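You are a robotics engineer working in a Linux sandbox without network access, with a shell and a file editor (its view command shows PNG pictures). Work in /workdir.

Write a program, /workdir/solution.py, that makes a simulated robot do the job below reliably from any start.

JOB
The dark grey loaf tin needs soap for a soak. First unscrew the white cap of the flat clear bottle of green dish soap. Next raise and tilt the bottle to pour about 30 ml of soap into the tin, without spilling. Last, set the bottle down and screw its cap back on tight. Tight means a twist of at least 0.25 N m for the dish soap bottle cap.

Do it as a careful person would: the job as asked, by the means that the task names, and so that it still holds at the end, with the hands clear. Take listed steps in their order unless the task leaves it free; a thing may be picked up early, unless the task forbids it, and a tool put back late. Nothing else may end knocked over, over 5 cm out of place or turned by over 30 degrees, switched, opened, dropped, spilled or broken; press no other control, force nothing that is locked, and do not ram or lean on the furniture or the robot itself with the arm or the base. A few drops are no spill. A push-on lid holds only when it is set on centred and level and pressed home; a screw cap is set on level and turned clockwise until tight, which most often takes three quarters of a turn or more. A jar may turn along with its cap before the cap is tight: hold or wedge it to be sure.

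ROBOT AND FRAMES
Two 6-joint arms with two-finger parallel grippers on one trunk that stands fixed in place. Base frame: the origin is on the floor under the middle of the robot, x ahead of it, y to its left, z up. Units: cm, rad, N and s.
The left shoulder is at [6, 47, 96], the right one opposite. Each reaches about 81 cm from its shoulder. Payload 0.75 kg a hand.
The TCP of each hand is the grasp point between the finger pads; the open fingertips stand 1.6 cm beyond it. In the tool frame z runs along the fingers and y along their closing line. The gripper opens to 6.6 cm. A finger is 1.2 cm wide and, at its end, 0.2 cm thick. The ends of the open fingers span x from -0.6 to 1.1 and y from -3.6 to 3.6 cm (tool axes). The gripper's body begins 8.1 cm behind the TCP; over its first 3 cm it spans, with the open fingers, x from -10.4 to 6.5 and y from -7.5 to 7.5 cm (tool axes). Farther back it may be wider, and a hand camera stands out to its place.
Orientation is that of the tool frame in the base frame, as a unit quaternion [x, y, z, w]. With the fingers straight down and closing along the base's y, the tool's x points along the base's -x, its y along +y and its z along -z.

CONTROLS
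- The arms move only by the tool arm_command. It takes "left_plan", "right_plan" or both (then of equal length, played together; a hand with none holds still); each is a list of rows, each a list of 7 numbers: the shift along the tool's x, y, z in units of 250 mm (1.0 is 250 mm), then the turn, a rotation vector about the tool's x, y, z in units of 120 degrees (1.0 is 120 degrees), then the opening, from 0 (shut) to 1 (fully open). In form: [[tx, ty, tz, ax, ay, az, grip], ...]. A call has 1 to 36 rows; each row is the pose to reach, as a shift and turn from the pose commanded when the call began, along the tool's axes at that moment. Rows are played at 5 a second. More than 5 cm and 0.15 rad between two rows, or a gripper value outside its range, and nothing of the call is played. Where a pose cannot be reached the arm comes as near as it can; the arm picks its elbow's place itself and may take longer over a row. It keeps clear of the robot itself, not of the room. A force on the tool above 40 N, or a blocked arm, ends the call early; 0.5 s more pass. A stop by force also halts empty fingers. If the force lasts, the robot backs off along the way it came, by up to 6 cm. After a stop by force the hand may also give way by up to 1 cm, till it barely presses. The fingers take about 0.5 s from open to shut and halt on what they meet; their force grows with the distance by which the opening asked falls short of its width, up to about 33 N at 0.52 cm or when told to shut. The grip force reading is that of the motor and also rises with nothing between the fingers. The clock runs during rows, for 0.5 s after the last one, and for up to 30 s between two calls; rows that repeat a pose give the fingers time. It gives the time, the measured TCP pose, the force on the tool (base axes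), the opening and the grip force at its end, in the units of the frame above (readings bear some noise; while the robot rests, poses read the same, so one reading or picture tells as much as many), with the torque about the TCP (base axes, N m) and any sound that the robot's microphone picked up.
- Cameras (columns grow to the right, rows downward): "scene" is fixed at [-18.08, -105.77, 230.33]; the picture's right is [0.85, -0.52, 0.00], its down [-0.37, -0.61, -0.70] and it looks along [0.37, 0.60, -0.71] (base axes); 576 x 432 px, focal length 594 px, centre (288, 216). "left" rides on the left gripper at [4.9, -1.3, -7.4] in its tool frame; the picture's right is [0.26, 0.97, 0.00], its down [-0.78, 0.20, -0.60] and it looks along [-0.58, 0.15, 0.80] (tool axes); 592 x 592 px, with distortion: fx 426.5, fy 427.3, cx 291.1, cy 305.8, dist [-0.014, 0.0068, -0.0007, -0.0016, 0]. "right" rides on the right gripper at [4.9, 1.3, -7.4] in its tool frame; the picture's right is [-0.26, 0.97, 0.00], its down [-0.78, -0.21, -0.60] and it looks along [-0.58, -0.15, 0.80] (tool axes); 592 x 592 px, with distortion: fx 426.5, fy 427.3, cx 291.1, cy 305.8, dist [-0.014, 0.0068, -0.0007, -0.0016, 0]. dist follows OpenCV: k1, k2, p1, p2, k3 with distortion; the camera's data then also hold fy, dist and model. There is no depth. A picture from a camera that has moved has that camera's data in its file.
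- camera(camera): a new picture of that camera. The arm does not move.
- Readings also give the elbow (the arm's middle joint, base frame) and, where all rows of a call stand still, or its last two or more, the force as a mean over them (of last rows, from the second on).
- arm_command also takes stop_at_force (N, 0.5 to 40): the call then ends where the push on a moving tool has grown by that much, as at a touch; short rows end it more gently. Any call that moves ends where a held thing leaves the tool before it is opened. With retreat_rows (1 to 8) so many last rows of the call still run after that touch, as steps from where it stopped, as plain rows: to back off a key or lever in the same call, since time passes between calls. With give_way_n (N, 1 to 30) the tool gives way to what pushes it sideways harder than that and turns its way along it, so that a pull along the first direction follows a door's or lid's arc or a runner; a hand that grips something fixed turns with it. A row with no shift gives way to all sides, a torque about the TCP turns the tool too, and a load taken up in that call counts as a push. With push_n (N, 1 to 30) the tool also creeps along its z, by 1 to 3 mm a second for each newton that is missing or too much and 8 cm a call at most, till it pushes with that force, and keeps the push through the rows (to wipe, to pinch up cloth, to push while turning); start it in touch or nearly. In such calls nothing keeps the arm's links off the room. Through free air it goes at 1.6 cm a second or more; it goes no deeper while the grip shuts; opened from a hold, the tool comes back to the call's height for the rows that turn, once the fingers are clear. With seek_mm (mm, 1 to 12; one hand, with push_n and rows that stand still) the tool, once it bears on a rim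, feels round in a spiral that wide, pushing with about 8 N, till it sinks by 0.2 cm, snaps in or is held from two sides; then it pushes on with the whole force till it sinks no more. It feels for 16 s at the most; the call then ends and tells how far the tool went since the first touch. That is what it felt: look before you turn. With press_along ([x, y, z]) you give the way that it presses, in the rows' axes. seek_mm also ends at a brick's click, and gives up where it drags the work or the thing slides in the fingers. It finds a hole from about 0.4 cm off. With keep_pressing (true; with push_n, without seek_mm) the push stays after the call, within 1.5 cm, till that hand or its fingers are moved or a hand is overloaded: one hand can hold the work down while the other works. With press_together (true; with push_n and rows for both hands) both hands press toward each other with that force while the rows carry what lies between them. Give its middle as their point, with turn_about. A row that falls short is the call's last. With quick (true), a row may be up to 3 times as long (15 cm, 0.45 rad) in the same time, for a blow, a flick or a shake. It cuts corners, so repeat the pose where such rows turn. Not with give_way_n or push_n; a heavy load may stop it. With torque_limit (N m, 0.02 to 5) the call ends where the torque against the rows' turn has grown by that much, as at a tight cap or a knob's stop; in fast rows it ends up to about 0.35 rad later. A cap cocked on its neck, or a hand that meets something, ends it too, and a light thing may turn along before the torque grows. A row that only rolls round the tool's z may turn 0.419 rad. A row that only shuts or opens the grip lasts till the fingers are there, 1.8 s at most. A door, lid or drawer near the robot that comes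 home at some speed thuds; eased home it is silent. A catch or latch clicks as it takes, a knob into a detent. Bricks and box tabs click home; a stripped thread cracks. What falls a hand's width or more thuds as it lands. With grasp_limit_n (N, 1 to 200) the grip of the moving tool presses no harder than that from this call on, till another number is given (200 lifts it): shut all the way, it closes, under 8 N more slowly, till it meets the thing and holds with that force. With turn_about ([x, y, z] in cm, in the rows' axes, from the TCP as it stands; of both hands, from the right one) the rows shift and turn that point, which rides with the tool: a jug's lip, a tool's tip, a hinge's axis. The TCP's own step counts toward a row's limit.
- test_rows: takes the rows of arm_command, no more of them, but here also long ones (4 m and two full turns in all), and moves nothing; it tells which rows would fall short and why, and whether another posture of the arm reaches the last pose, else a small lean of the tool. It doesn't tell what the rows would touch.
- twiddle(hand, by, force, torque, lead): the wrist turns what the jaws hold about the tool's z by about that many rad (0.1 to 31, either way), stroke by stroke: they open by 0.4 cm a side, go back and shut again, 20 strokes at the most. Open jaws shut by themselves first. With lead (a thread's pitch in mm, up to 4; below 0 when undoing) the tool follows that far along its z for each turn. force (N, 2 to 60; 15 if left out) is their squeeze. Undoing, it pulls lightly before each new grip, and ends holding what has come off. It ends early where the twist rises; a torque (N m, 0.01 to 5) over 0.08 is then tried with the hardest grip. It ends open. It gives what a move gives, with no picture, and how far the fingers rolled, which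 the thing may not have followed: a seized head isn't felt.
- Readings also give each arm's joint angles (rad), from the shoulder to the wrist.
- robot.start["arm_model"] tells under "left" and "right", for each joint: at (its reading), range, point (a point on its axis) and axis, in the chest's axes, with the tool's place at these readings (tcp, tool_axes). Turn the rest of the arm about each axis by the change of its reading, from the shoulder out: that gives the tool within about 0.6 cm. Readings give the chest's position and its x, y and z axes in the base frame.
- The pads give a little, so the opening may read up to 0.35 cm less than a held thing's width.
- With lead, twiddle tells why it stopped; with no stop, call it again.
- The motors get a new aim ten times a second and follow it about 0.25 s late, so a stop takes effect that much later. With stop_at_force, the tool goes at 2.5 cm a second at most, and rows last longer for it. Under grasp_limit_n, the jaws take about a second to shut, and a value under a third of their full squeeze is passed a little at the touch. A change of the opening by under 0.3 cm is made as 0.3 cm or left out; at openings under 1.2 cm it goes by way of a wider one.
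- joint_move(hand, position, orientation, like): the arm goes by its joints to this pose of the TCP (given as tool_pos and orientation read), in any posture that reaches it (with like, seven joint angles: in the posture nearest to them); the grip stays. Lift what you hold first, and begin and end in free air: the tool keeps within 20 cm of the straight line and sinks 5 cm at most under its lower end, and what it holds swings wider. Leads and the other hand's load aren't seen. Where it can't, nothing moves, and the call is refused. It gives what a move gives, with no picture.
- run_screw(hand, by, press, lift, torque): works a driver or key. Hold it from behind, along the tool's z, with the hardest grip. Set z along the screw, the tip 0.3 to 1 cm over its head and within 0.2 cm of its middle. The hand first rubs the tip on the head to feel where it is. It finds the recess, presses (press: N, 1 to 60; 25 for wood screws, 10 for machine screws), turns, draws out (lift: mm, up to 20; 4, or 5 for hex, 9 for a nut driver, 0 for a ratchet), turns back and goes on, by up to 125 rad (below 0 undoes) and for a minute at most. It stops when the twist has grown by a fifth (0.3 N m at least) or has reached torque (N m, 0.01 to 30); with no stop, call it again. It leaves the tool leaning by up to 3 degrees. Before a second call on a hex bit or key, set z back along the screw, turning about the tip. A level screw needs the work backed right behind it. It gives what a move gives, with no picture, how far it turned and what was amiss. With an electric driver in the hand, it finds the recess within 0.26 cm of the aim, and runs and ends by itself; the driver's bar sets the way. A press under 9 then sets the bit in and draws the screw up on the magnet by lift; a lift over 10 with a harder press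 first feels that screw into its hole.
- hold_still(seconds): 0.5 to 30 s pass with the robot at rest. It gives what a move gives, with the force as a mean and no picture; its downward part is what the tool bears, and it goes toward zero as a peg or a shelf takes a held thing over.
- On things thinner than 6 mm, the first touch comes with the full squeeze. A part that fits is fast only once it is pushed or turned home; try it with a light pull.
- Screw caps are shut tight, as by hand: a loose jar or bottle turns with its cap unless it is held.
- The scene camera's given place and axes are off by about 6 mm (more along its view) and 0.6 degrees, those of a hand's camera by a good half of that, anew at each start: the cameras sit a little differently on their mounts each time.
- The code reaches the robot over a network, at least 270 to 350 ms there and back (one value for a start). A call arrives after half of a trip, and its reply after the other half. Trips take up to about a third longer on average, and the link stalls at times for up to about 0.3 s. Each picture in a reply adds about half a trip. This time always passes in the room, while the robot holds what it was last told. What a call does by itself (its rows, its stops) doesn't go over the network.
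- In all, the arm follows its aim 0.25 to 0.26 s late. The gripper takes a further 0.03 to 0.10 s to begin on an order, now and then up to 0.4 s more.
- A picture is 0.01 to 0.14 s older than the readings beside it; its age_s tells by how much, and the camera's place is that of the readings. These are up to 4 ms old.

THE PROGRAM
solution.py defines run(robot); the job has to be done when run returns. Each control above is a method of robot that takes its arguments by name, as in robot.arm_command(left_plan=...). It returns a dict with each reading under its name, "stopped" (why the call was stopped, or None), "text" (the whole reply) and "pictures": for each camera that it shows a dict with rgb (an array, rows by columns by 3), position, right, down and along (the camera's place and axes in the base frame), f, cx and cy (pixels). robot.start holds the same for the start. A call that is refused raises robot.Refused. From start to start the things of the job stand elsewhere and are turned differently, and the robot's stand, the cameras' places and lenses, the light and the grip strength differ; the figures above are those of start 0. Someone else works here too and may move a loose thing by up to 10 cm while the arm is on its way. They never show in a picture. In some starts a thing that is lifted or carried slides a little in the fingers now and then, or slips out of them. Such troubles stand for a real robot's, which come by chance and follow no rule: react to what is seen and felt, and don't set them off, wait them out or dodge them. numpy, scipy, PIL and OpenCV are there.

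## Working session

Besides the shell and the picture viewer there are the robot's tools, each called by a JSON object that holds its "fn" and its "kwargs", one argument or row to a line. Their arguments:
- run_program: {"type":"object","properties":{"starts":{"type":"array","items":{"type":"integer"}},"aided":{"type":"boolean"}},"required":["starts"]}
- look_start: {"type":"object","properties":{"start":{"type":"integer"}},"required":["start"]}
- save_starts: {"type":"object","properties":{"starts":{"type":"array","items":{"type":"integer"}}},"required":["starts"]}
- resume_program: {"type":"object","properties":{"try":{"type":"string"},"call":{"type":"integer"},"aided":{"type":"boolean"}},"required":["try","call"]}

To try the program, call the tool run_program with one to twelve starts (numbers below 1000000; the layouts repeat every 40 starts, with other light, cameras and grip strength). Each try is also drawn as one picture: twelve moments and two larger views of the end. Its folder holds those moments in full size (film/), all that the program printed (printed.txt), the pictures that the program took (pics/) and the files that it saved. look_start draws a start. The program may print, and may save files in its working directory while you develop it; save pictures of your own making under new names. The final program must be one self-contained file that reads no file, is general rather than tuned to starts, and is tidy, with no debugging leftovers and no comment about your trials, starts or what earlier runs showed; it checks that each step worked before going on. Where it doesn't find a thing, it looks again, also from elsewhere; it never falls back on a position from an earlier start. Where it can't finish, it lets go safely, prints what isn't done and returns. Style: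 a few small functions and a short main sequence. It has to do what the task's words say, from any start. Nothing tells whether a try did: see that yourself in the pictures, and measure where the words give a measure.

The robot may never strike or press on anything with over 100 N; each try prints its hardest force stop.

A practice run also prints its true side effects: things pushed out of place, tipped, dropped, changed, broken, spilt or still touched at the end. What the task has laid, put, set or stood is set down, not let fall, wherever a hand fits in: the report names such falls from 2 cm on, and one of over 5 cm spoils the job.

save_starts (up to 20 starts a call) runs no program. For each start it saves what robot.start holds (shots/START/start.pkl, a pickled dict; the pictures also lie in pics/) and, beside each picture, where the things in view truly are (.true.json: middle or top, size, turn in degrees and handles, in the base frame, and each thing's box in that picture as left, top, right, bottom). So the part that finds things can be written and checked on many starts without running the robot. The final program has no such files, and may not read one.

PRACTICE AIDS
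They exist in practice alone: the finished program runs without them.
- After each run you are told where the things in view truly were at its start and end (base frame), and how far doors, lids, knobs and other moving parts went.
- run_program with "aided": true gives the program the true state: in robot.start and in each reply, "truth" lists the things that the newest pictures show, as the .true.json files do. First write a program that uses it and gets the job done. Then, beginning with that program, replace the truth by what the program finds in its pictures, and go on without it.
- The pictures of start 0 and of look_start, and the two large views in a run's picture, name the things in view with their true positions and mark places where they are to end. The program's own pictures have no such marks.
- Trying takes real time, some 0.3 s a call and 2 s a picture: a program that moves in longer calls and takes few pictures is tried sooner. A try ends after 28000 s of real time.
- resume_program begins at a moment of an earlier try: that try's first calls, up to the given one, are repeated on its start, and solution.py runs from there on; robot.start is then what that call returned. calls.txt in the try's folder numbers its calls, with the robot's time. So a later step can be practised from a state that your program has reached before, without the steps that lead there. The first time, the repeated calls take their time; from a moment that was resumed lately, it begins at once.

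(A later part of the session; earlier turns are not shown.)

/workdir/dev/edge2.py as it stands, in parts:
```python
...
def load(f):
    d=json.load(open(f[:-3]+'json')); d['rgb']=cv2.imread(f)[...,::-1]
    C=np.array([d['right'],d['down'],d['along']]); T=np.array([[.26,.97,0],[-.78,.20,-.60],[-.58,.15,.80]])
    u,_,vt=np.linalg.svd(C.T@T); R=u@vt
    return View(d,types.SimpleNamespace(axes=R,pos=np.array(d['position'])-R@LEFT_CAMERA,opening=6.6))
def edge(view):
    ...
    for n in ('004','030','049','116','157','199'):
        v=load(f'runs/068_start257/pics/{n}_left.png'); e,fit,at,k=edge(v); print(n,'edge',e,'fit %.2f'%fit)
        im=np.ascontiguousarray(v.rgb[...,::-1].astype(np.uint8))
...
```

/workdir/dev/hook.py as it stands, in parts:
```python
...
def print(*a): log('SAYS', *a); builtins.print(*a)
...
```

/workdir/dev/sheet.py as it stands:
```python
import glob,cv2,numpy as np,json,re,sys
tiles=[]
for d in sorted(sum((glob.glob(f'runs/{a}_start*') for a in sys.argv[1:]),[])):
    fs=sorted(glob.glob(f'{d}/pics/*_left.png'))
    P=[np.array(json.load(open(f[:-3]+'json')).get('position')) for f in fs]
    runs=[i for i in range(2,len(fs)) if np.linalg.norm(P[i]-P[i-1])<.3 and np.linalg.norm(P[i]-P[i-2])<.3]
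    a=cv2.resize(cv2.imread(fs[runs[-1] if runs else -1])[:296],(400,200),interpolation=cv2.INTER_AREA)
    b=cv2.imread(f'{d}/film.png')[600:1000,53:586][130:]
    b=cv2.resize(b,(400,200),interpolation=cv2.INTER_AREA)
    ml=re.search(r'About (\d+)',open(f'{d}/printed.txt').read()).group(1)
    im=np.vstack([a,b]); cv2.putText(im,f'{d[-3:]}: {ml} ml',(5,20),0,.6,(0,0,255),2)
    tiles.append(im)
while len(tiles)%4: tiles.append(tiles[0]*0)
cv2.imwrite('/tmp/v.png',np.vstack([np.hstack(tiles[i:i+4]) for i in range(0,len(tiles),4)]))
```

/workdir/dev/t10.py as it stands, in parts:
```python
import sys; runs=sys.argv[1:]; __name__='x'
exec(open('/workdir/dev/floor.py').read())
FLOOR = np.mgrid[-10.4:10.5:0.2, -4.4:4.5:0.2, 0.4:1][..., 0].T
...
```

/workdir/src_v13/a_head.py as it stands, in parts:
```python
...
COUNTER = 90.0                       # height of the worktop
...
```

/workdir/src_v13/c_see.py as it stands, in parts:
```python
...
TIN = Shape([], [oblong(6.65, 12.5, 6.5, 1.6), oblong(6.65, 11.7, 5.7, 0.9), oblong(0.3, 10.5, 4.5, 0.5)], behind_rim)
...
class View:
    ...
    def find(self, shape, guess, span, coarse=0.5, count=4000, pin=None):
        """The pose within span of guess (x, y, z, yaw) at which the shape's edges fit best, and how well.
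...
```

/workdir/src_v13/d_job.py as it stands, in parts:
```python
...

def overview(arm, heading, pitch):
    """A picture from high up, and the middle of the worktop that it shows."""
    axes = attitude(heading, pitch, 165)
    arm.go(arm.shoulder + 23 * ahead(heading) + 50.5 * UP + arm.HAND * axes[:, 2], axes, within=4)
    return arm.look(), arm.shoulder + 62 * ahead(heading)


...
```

{"fn": "run_program", "kwargs": {
  "starts": [377,417,376,400,403,405,410,419,424,431,437,438]
}}

```text
start 377: the program ran to its end; ended at 596 s after 264 calls; force stops 0; side effects: none; picture: runs/073_start377/film.png
truly, at the start (base frame, cm): dish soap bottle middle [55.1, -4.9, 100.7], turned -15.0 degrees; loaf tin middle [67.1, 22.0, 93.5], turned -3.0 degrees; dish brush middle [42.0, 80.0, 92.0], turned -90.0 degrees
truly, at the end (base frame, cm): dish soap bottle middle [38.8, 21.5, 100.7], turned 71.0 degrees; loaf tin middle [65.6, 22.2, 93.5], turned 2.0 degrees; dish soap bottle cap middle [38.8, 21.5, 110.8], turned 116.0 degrees; top drawer middle [57.5, 18.4, 77.4], slid to 0.0 (shut 0.0, open 42.0)
truly, parts that move: top drawer slides from 0 (shut) to 420 (open) mm: 0 at the start, 0 to 0 on the way, 0 at the end
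The tin wasn't moved: the tin is no longer where it stood
About 31 ml of 30 ml are in the tin; the cap is tight.

start 417: the program ran to its end; ended at 628 s after 282 calls; force stops 0; side effects: none; picture: runs/073_start417/film.png
truly, at the start (base frame, cm): dish soap bottle middle [55.1, -4.9, 100.7], turned -15.0 degrees; loaf tin middle [67.1, 22.0, 93.5], turned -3.0 degrees; dish brush middle [42.0, 80.0, 92.0], turned -90.0 degrees
truly, at the end (base frame, cm): dish soap bottle middle [39.0, 22.7, 100.7], turned 65.0 degrees; loaf tin middle [66.3, 21.4, 93.5], turned 2.0 degrees; dish soap bottle cap middle [39.0, 22.7, 110.8], turned 115.0 degrees; top drawer middle [57.5, 18.4, 77.4], slid to 0.0 (shut 0.0, open 42.0); dish brush middle [42.0, 80.0, 92.0], turned -90.0 degrees
truly, parts that move: top drawer slides from 0 (shut) to 420 (open) mm: 0 at the start, 0 to 0 on the way, 0 at the end; second drawer slides from 0 (shut) to 420 (open) mm: 0 at the start, 0 to 0 on the way, 0 at the end; kettle switch turns from 0 (shut) to 14 (open) degrees: 0 at the start, 0 to 0 on the way, 0 at the end; spray bottle trigger turns from 0 (shut) to 20 (open) degrees: -0 at the start, -0 to -0 on the way, -0 at the end
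The tin wasn't moved: the tin is no longer where it stood
The tin wasn't moved: the tin is no longer where it stood
About 27 ml of 30 ml are in the tin; the cap is tight.

start 376: the program ran to its end; ended at 500 s after 243 calls; force stops 0; side effects: none; picture: runs/073_start376/film.png
truly, at the start (base frame, cm): dish soap bottle middle [69.1, -11.8, 100.7], turned -27.0 degrees; loaf tin middle [62.3, 14.7, 93.5], turned 73.0 degrees; dish brush middle [42.0, 80.0, 92.0], turned -90.0 degrees
truly, at the end (base frame, cm): dish soap bottle middle [39.0, 18.7, 100.7], turned 65.0 degrees; loaf tin middle [62.3, 14.7, 93.5], turned 73.0 degrees; dish soap bottle cap middle [39.0, 18.7, 110.8], turned 99.0 degrees
truly, parts that move: tap spout turns from 0 (shut) to -70 (open) degrees: 0 at the start, 0 to 0 on the way, 0 at the end; tap lever turns from 0 (shut) to 26 (open) degrees: 0 at the start, 0 to 0 on the way, 0 at the end; tap temperature collar turns from 0 (shut) to 88 (open) degrees: -0 at the start, -0 to -0 on the way, -0 at the end; top drawer slides from 0 (shut) to 420 (open) mm: 0 at the start, 0 to 0 on the way, 0 at the end; spray bottle trigger turns from 0 (shut) to 20 (open) degrees: -0 at the start, -0 to -0 on the way, -0 at the end
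About 28 ml of 30 ml are in the tin; the cap is tight.

start 400: the program ran to its end; ended at 699 s after 315 calls; force stops 0; side effects: none; picture: runs/073_start400/film.png
truly, at the start (base frame, cm): dish soap bottle middle [58.4, -13.4, 100.7], turned 140.0 degrees; loaf tin middle [57.4, 20.9, 93.5], turned 9.0 degrees; dish brush middle [37.0, 75.0, 92.0], turned -90.0 degrees; porridge bowl middle [65.5, 38.5, 93.4], turned -90.0 degrees; dish soap bottle cap middle [58.4, -13.4, 110.8], turned 140.0 degrees
truly, at the end (base frame, cm): dish soap bottle middle [36.8, 22.0, 100.7], turned -114.0 degrees; loaf tin middle [57.4, 20.9, 93.5], turned 9.0 degrees; dish soap bottle cap middle [36.8, 22.0, 110.8], turned -70.0 degrees; top drawer middle [52.5, 13.4, 77.4], slid to 0.0 (shut 0.0, open 42.0); dish brush middle [37.0, 75.0, 92.0], turned -90.0 degrees
truly, parts that move: tap lever turns from 0 (shut) to 26 (open) degrees: 0 at the start, 0 to 0 on the way, 0 at the end; top drawer slides from 0 (shut) to 420 (open) mm: 0 at the start, 0 to 0 on the way, 0 at the end; kettle switch turns from 0 (shut) to 14 (open) degrees: 0 at the start, 0 to 0 on the way, 0 at the end; spray bottle trigger turns from 0 (shut) to 20 (open) degrees: -0 at the start, -0 to -0 on the way, -0 at the end
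Beginning again: the bottle slid in the right hand
Beginning again: the bottle slid in the right hand
About 32 ml of 30 ml are in the tin; the cap is tight.

start 403: the program ran to its end; ended at 489 s after 230 calls; force stops 0; side effects: none; picture: runs/073_start403/film.png
truly, at the start (base frame, cm): dish soap bottle middle [67.7, -16.9, 100.7], turned 115.0 degrees; loaf tin middle [58.3, 18.2, 93.5], turned -7.0 degrees; dish brush middle [37.0, 75.0, 92.0], turned -90.0 degrees; porridge bowl middle [65.5, 38.5, 93.4], turned -90.0 degrees
truly, at the end (base frame, cm): dish soap bottle middle [36.5, 21.0, 100.7], turned 66.0 degrees; loaf tin middle [58.3, 18.2, 93.5], turned -7.0 degrees; dish soap bottle cap middle [36.5, 21.0, 110.8], turned 122.0 degrees; top drawer middle [52.5, 13.4, 77.4], slid to 0.0 (shut 0.0, open 42.0); dish brush middle [37.0, 75.0, 92.0], turned -90.0 degrees
truly, parts that move: tap lever turns from 0 (shut) to 26 (open) degrees: 0 at the start, 0 to 0 on the way, 0 at the end; tap temperature collar turns from 0 (shut) to 88 (open) degrees: -0 at the start, -0 to -0 on the way, -0 at the end; top drawer slides from 0 (shut) to 420 (open) mm: 0 at the start, 0 to 0 on the way, 0 at the end; kettle switch turns from 0 (shut) to 14 (open) degrees: 0 at the start, 0 to 0 on the way, 0 at the end; spray bottle trigger turns from 0 (shut) to 20 (open) degrees: -0 at the start, -0 to -0 on the way, -0 at the end
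About 30 ml of 30 ml are in the tin; the cap is tight.

start 405: the program ran to its end; ended at 528 s after 246 calls; force stops 0; side effects: none; picture: runs/073_start405/film.png
truly, at the start (base frame, cm): dish soap bottle middle [59.4, -22.9, 100.7], turned -58.0 degrees; loaf tin middle [52.6, 16.6, 93.5], turned -173.0 degrees; dish brush middle [32.0, 70.0, 92.0], turned -90.0 degrees; dish soap bottle cap middle [59.4, -22.9, 110.8], turned -58.0 degrees; mug of coffee middle [59.0, 61.5, 94.7], turned -120.0 degrees; porridge bowl middle [60.5, 33.5, 93.4], turned -90.0 degrees; used fork middle [60.0, 46.0, 91.1], turned -6.0 degrees; greasy spoon middle [60.0, 51.0, 90.9], turned 3.0 degrees
truly, at the end (base frame, cm): dish soap bottle middle [30.7, 17.6, 100.7], turned -108.0 degrees; loaf tin middle [52.6, 16.6, 93.5], turned -173.0 degrees; dish soap bottle cap middle [30.7, 17.6, 110.8], turned -54.0 degrees; dish brush middle [32.0, 70.0, 92.0], turned -90.0 degrees; top drawer middle [47.5, 8.4, 77.4], slid to 0.0 (shut 0.0, open 42.0); mug of coffee middle [59.0, 61.5, 94.7], turned -120.0 degrees
truly, parts that move: tap spout turns from 0 (shut) to -70 (open) degrees: 0 at the start, 0 to 0 on the way, 0 at the end; tap lever turns from 0 (shut) to 26 (open) degrees: 0 at the start, 0 to 0 on the way, 0 at the end; tap temperature collar turns from 0 (shut) to 88 (open) degrees: -0 at the start, -0 to -0 on the way, -0 at the end; top drawer slides from 0 (shut) to 420 (open) mm: 0 at the start, 0 to 0 on the way, 0 at the end; kettle switch turns from 0 (shut) to 14 (open) degrees: 0 at the start, 0 to 0 on the way, 0 at the end; kettle lid turns from 0 (shut) to 82 (open) degrees: -0 at the start, -0 to -0 on the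 way, -0 at the end; spray bottle trigger turns from 0 (shut) to 20 (open) degrees: -0 at the start, -0 to -0 on the way, -0 at the end
About 30 ml of 30 ml are in the tin; the cap is tight.

start 410: the program ran to its end; ended at 478 s after 221 calls; force stops 0; side effects: none; picture: runs/073_start410/film.png
truly, at the start (base frame, cm): dish soap bottle middle [60.2, -20.9, 100.7], turned -99.0 degrees; loaf tin middle [57.6, 16.0, 93.5], turned 179.0 degrees; dish brush middle [32.0, 70.0, 92.0], turned -90.0 degrees; mug of coffee middle [59.0, 61.5, 94.7], turned -120.0 degrees; dish soap bottle cap middle [60.2, -20.9, 110.8], turned -99.0 degrees; porridge bowl middle [60.5, 33.5, 93.4], turned -90.0 degrees; used fork middle [60.0, 46.0, 91.1], turned -6.0 degrees; greasy spoon middle [60.0, 51.0, 90.9], turned 3.0 degrees
truly, at the end (base frame, cm): dish soap bottle middle [31.3, 19.6, 100.7], turned -110.0 degrees; loaf tin middle [57.6, 16.0, 93.5], turned 179.0 degrees; dish soap bottle cap middle [31.3, 19.6, 110.8], turned -56.0 degrees; dish brush middle [32.0, 70.0, 92.0], turned -90.0 degrees; top drawer middle [47.5, 8.4, 77.4], slid to 0.0 (shut 0.0, open 42.0)
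truly, parts that move: tap lever turns from 0 (shut) to 26 (open) degrees: 0 at the start, 0 to 0 on the way, 0 at the end; tap temperature collar turns from 0 (shut) to 88 (open) degrees: -0 at the start, -0 to -0 on the way, -0 at the end; top drawer slides from 0 (shut) to 420 (open) mm: 0 at the start, 0 to 0 on the way, 0 at the end; spray bottle trigger turns from 0 (shut) to 20 (open) degrees: -0 at the start, -0 to -0 on the way, -0 at the end; kettle lid turns from 0 (shut) to 82 (open) degrees: -0 at the start, -0 to -0 on the way, -0 at the end; kettle switch turns from 0 (shut) to 14 (open) degrees: 0 at the start, 0 to 0 on the way, 0 at the end
About 28 ml of 30 ml are in the tin; the cap is tight.

start 419: the program ran to its end; ended at 495 s after 233 calls; force stops 0; side effects: none; picture: runs/073_start419/film.png
truly, at the start (base frame, cm): dish soap bottle middle [67.4, -11.6, 100.7], turned -53.0 degrees; loaf tin middle [56.1, 20.5, 93.5], turned -170.0 degrees; dish brush middle [37.0, 75.0, 92.0], turned -90.0 degrees; porridge bowl middle [65.5, 38.5, 93.4], turned -90.0 degrees
truly, at the end (base frame, cm): dish soap bottle middle [37.4, 21.0, 100.7], turned 63.0 degrees; loaf tin middle [56.1, 20.5, 93.5], turned -170.0 degrees; dish soap bottle cap middle [37.4, 21.0, 110.8], turned 108.0 degrees; top drawer middle [52.5, 13.4, 77.4], slid to 0.0 (shut 0.0, open 42.0); dish brush middle [37.0, 75.0, 92.0], turned -90.0 degrees
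truly, parts that move: tap lever turns from 0 (shut) to 26 (open) degrees: 0 at the start, 0 to 0 on the way, 0 at the end; tap temperature collar turns from 0 (shut) to 88 (open) degrees: -0 at the start, -0 to -0 on the way, -0 at the end; spray bottle trigger turns from 0 (shut) to 20 (open) degrees: -0 at the start, -0 to -0 on the way, -0 at the end; top drawer slides from 0 (shut) to 420 (open) mm: 0 at the start, 0 to 0 on the way, 0 at the end
About 30 ml of 30 ml are in the tin; the cap is tight.

start 424: the program ran to its end; ended at 579 s after 256 calls; force stops 0; side effects: none; picture: runs/073_start424/film.png
truly, at the start (base frame, cm): dish soap bottle middle [57.6, -14.1, 100.7], turned 131.0 degrees; loaf tin middle [50.2, 12.9, 93.5], turned 2.0 degrees; dish brush middle [32.0, 70.0, 92.0], turned -90.0 degrees; mug of coffee middle [59.0, 61.5, 94.7], turned -120.0 degrees; porridge bowl middle [60.5, 33.5, 93.4], turned -90.0 degrees; used fork middle [60.0, 46.0, 91.1], turned -6.0 degrees; greasy spoon middle [60.0, 51.0, 90.9], turned 3.0 degrees; dish soap bottle cap middle [57.6, -14.1, 110.8], turned 131.0 degrees
truly, at the end (base frame, cm): dish soap bottle middle [31.8, 14.0, 100.7], turned -112.0 degrees; loaf tin middle [50.2, 12.9, 93.5], turned 2.0 degrees; dish soap bottle cap middle [31.8, 14.0, 110.8], turned -110.0 degrees; top drawer middle [47.5, 8.4, 77.4], slid to 0.0 (shut 0.0, open 42.0); dish brush middle [32.0, 70.0, 92.0], turned -90.0 degrees
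truly, parts that move: top drawer slides from 0 (shut) to 420 (open) mm: 0 at the start, 0 to 0 on the way, 0 at the end; tap lever turns from 0 (shut) to 26 (open) degrees: 0 at the start, 0 to 0 on the way, 0 at the end; spray bottle trigger turns from 0 (shut) to 20 (open) degrees: -0 at the start, -0 to -0 on the way, -0 at the end; second drawer slides from 0 (shut) to 420 (open) mm: 0 at the start, 0 to 0 on the way, 0 at the end
Beginning again: the bottle slid in the right hand
About 32 ml of 30 ml are in the tin; the cap is tight.

start 431: the program ran to its end; ended at 480 s after 222 calls; force stops 0; side effects: none; picture: runs/073_start431/film.png
truly, at the start (base frame, cm): dish soap bottle middle [56.3, -23.2, 100.7], turned -172.0 degrees; loaf tin middle [50.5, 10.0, 93.5], turned 115.0 degrees; dish soap bottle cap middle [56.3, -23.2, 110.8], turned -172.0 degrees; dish brush middle [32.0, 70.0, 92.0], turned -90.0 degrees; mug of coffee middle [59.0, 61.5, 94.7], turned -120.0 degrees; porridge bowl middle [60.5, 33.5, 93.4], turned -90.0 degrees; used fork middle [60.0, 46.0, 91.1], turned -6.0 degrees; greasy spoon middle [60.0, 51.0, 90.9], turned 3.0 degrees
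truly, at the end (base frame, cm): dish soap bottle middle [31.2, 17.8, 100.7], turned -110.0 degrees; loaf tin middle [50.5, 10.0, 93.5], turned 115.0 degrees; dish soap bottle cap middle [31.2, 17.8, 110.8], turned -57.0 degrees
truly, parts that move: tap spout turns from 0 (shut) to -70 (open) degrees: 0 at the start, 0 to 0 on the way, 0 at the end; tap lever turns from 0 (shut) to 26 (open) degrees: 0 at the start, 0 to 0 on the way, 0 at the end; tap temperature collar turns from 0 (shut) to 88 (open) degrees: -0 at the start, -0 to -0 on the way, -0 at the end; top drawer slides from 0 (shut) to 420 (open) mm: 0 at the start, 0 to 0 on the way, 0 at the end; kettle lid turns from 0 (shut) to 82 (open) degrees: -0 at the start, -0 to -0 on the way, -0 at the end
About 31 ml of 30 ml are in the tin; the cap is tight.

start 437: the program ran to its end; ended at 517 s after 246 calls; force stops 0; side effects: none; picture: runs/073_start437/film.png
truly, at the start (base frame, cm): dish soap bottle middle [57.9, -1.5, 100.7], turned -76.0 degrees; loaf tin middle [52.0, 23.3, 93.5], turned 169.0 degrees; porridge bowl middle [60.5, 43.5, 93.4], turned -90.0 degrees; dish brush middle [32.0, 80.0, 92.0], turned -90.0 degrees; used fork middle [60.0, 56.0, 91.1], turned -6.0 degrees; greasy spoon middle [60.0, 61.0, 90.9], turned 3.0 degrees; mug of coffee middle [59.0, 71.5, 94.7], turned -120.0 degrees
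truly, at the end (base frame, cm): dish soap bottle middle [34.0, 21.7, 100.7], turned -110.0 degrees; loaf tin middle [51.0, 21.4, 93.5], turned 173.0 degrees; dish soap bottle cap middle [34.0, 21.7, 110.8], turned -56.0 degrees; top drawer middle [47.5, 18.4, 77.4], slid to 0.0 (shut 0.0, open 42.0); porridge bowl middle [60.5, 43.5, 93.4], turned -90.0 degrees; used mug middle [71.0, 6.5, 94.7], turned -140.0 degrees
truly, parts that move: top drawer slides from 0 (shut) to 420 (open) mm: 0 at the start, 0 to 0 on the way, 0 at the end; kettle switch turns from 0 (shut) to 14 (open) degrees: 0 at the start, 0 to 0 on the way, 0 at the end; second drawer slides from 0 (shut) to 420 (open) mm: 0 at the start, 0 to 0 on the way, 0 at the end; tap lever turns from 0 (shut) to 26 (open) degrees: 0 at the start, 0 to 0 on the way, 0 at the end; spray bottle trigger turns from 0 (shut) to 20 (open) degrees: -0 at the start, -0 to -0 on the way, -0 at the end
About 29 ml of 30 ml are in the tin; the cap is tight.

start 438: the program ran to its end; ended at 465 s after 211 calls; force stops 0; side effects: none; picture: runs/073_start438/film.png
truly, at the start (base frame, cm): dish soap bottle middle [54.2, 3.9, 100.7], turned 88.0 degrees; loaf tin middle [51.3, 24.8, 93.5], turned 71.0 degrees; porridge bowl middle [60.5, 48.5, 93.4], turned -90.0 degrees; dish brush middle [32.0, 85.0, 92.0], turned -90.0 degrees; used fork middle [60.0, 61.0, 91.1], turned -6.0 degrees
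truly, at the end (base frame, cm): dish soap bottle middle [33.4, 18.2, 100.7], turned 73.0 degrees; loaf tin middle [51.3, 24.8, 93.5], turned 71.0 degrees; dish soap bottle cap middle [33.4, 18.2, 110.8], turned 125.0 degrees; top drawer middle [47.5, 23.4, 77.4], slid to 0.0 (shut 0.0, open 42.0); porridge bowl middle [60.5, 48.5, 93.4], turned -90.0 degrees
truly, parts that move: tap spout turns from 0 (shut) to -70 (open) degrees: 0 at the start, 0 to 0 on the way, 0 at the end; top drawer slides from 0 (shut) to 420 (open) mm: 0 at the start, 0 to 0 on the way, 0 at the end; spray bottle trigger turns from 0 (shut) to 20 (open) degrees: -0 at the start, -0 to -0 on the way, -0 at the end; second drawer slides from 0 (shut) to 420 (open) mm: 0 at the start, 0 to 0 on the way, 0 at the end
About 30 ml of 30 ml are in the tin; the cap is tight.
```

```bash
cd /workdir && python dev/sheet.py 073 && python -c "
import cv2; im=cv2.imread('/tmp/v.png'); cv2.imwrite('/tmp/v.png',cv2.resize(im,(1200,900),interpolation=cv2.INTER_AREA))" && cat > /tmp/b.py <<'E'
import sys; sys.path.insert(0,'/workdir/dev')
from edge2 import *
for r in ('073_start377','073_start417','070_start297','070_start337','070_start257','065_start217'):
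    fs=sorted(glob.glob(f'runs/{r}/pics/*_left.png'))[1:]; Z=[json.load(open(f[:-3]+'json'))['position'][2] for f in fs]
    for i,f in enumerate(fs):
        if Z[i]<106:
            tin,_=load(fs[i-1]).find(TIN,[56.8,11.4,COUNTER,0],[22,25,1.5,100],0.8,30000)
            near,fit=load(f).find(TIN,tin[:4],[6,6,1.5,15],0.4,12000)
            print(r,f[-12:-9],'overview',np.round(tin[[0,1,3]],1),'near',np.round(near,1),'fit %.2f'%fit,'off %.1f'%np.linalg.norm((near-tin)[:2]))
E
python /tmp/b.py
```

```text
073_start377 011 overview [67.3 20.8 -4.5] near [67.3 21.2 90.3 -4.8  0.2 -0.7] fit 0.40 off 0.4
073_start377 276 overview [62.3 17.1 -1. ] near [67.2 17.5 90.  -1.3  0.4  1.7] fit 0.74 off 4.9
073_start377 292 overview [62.1 16.7 -0.5] near [62.3 17.4 90.3 -2.3  1.1 -0.6] fit 0.81 off 0.7
073_start417 013 overview [66.9 21.4 -4.3] near [67.  21.4 90.6 -6.  -2.   0.1] fit 0.40 off 0.1
073_start417 273 overview [61.6 17.7 -0. ] near [61.9 17.5 90.4 -1.5  1.4 -1.3] fit 0.83 off 0.3
073_start417 292 overview [61.9 17.6 -0.6] near [61.9 17.5 90.4 -1.5  1.2 -1.3] fit 0.81 off 0.1
073_start417 310 overview [61.9 16.9  0.2] near [65.8 17.6 90.4 -0.9  0.4  0.8] fit 0.75 off 4.0
070_start297 011 overview [67.1 23.  -4.1] near [66.7 21.8 90.3 -5.3 -1.   0.1] fit 0.58 off 1.3
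070_start297 271 overview [61.  16.7 -0.4] near [65.5 15.8 90.4 -1.2  0.9  2.4] fit 0.79 off 4.7
070_start337 011 overview [67.2 21.2 -3.6] near [67.2 21.2 90.2 -4.1  1.7 -0.9] fit 0.41 off 0.1
070_start337 164 overview [62.6 17.  -0. ] near [62.4 17.6 90.1 -1.7  1.  -0.7] fit 0.82 off 0.7
070_start257 009 overview [66.9 23.2 -4.7] near [66.8 21.9 90.7 -5.9 -1.8 -0.3] fit 0.55 off 1.3
070_start257 311 overview [60.3 16.6 -0.7] near [66.1 16.1 90.5 -1.6  0.4  1.9] fit 0.77 off 5.8
065_start217 013 overview [67.5 22.4 -4.5] near [67.1 21.2 89.8 -5.3 -1.5  0.1] fit 0.54 off 1.3
065_start217 269 overview [61.8 17.  -1.4] near [61.7 16.3 89.8 -2.4  1.2 -1.1] fit 0.83 off 0.7
```

View /tmp/v.png

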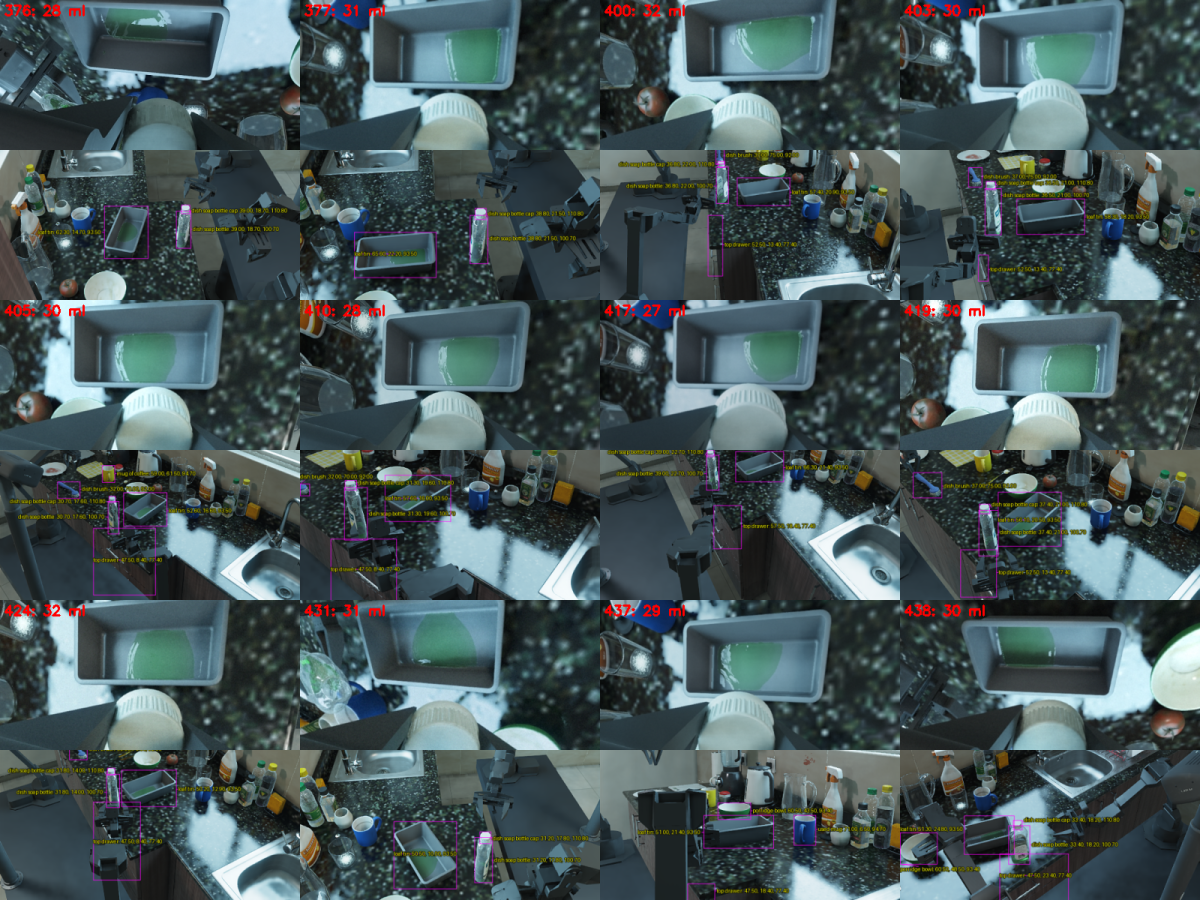

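```bash
cd /workdir && ls && cmp solution.py solution_v13.py && echo same && grep -n "def centre_on_rim" -A48 src/d_job.py
```

```text
__pycache__
build.sh
dev
pics
runs
shots
solution.py
solution_v10.py
solution_v11.py
solution_v12.py
solution_v13.py
src
src_v1
src_v10
src_v12
src_v13
src_v2
src_v3
src_v4
src_v6
src_v7
src_v8
src_v9
start0
tab.py
same
72:def centre_on_rim(left, tin, pinch):
73-    """Bring the rim midway between the open fingers, so that they don't shift the tin as they close."""
74-    view = left.look()
75-    near, fit = view.find(TIN, tin[:4], [6, 6, 1.5, 15], 0.4, 12000)
76-    if fit > 0.45:
77-        if np.linalg.norm((near - tin)[:2]) > 3:
78-            raise Failed("the tin is no longer where it stood")
79-        rim, across = view.place(np.array([[*pinch[:2], 6.65]]), near[None])[0, 0], ahead(near[3] + pinch[2] + 90)
80-        left.go(left.pos + (rim - left.pos) @ across * across, within=0.4, step=1.5)
81-    return left.pos
82-
83-
84-def slide(first, view):
85-    """By how many cm the cap between the fingers has shifted since the first picture."""
86-    at, scale = first.pixels(first.pivot), first.lens[0, 0] / np.linalg.norm(first.pivot - first.eye)
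87-    then, now = (ndimage.gaussian_filter(v.edges * v.free, 1.5) for v in (first, view))
88-    rows, columns = np.indices(then.shape)
89-    then *= np.abs(columns + 1j * rows - at) < 1.7 * scale
90-    likeness = np.fft.ifft2(np.fft.fft2(now) * np.conj(np.fft.fft2(then))).real
91-    shift = np.hypot(wrap(rows, len(rows)), wrap(columns, len(columns.T))) / scale
92-    return shift.flat[np.argmax(likeness * (shift < 3))]
93-
94-
95-def floor_colour(view, tin):
96-    """The logarithm of the colours on the tin's floor; nan where it doesn't show."""
97-    at = view.pixels(view.place(FLOOR.reshape(-1, 3), tin[None])).reshape(FLOOR.shape[:2])
98-    shown = view.sample(view.free, at) & ~behind_rim(FLOOR, turn(UP, -tin[3]) @ (view.eye - tin[:3]))
99-    return np.where(shown[..., None], np.log(view.sample(cv2.GaussianBlur(view.rgb, (0, 0), 1), at) + 10), np.nan)
100-
101-
102-def puddle(change):
103-    """The soap in ml. It covers what has turned green, or gleams beside the green; the greener, the deeper it lies."""
104-    tint, light = change @ [-0.5, 1, -0.5], change[..., 0]
105-    green = tint > 0.06
106-    parts, count = ndimage.label(ndimage.binary_opening(green, iterations=2))
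107-    if not count:
108-        return 0.0
109-    sizes = np.bincount(parts.ravel()) * (np.arange(count + 1) > 0)
110-    gleam = light > np.nanmedian(light[~green]) + 0.14
111-    wet = ndimage.binary_dilation(sizes[parts] > 0.15 * sizes.max(), iterations=10, mask=green | gleam).astype(np.uint8)
112-    cv2.fillConvexPoly(wet, cv2.convexHull(cv2.findNonZero(wet)), 1)
113-    nearest_shown = ndimage.distance_transform_edt(np.isnan(light), return_distances=False, return_indices=True)
114-    depth = np.clip(0.06 + 0.95 * np.percentile(tint[ndimage.binary_erosion(green, iterations=2)], 75), 0.24, 0.42)
115-    return depth * 0.2 ** 2 * wet[tuple(nearest_shown)].sum()
116-
117-
118-def on_top(bottle, above=0.0):
119-    return bottle[:3] + (CAP_TOP + above) * UP
120-
```

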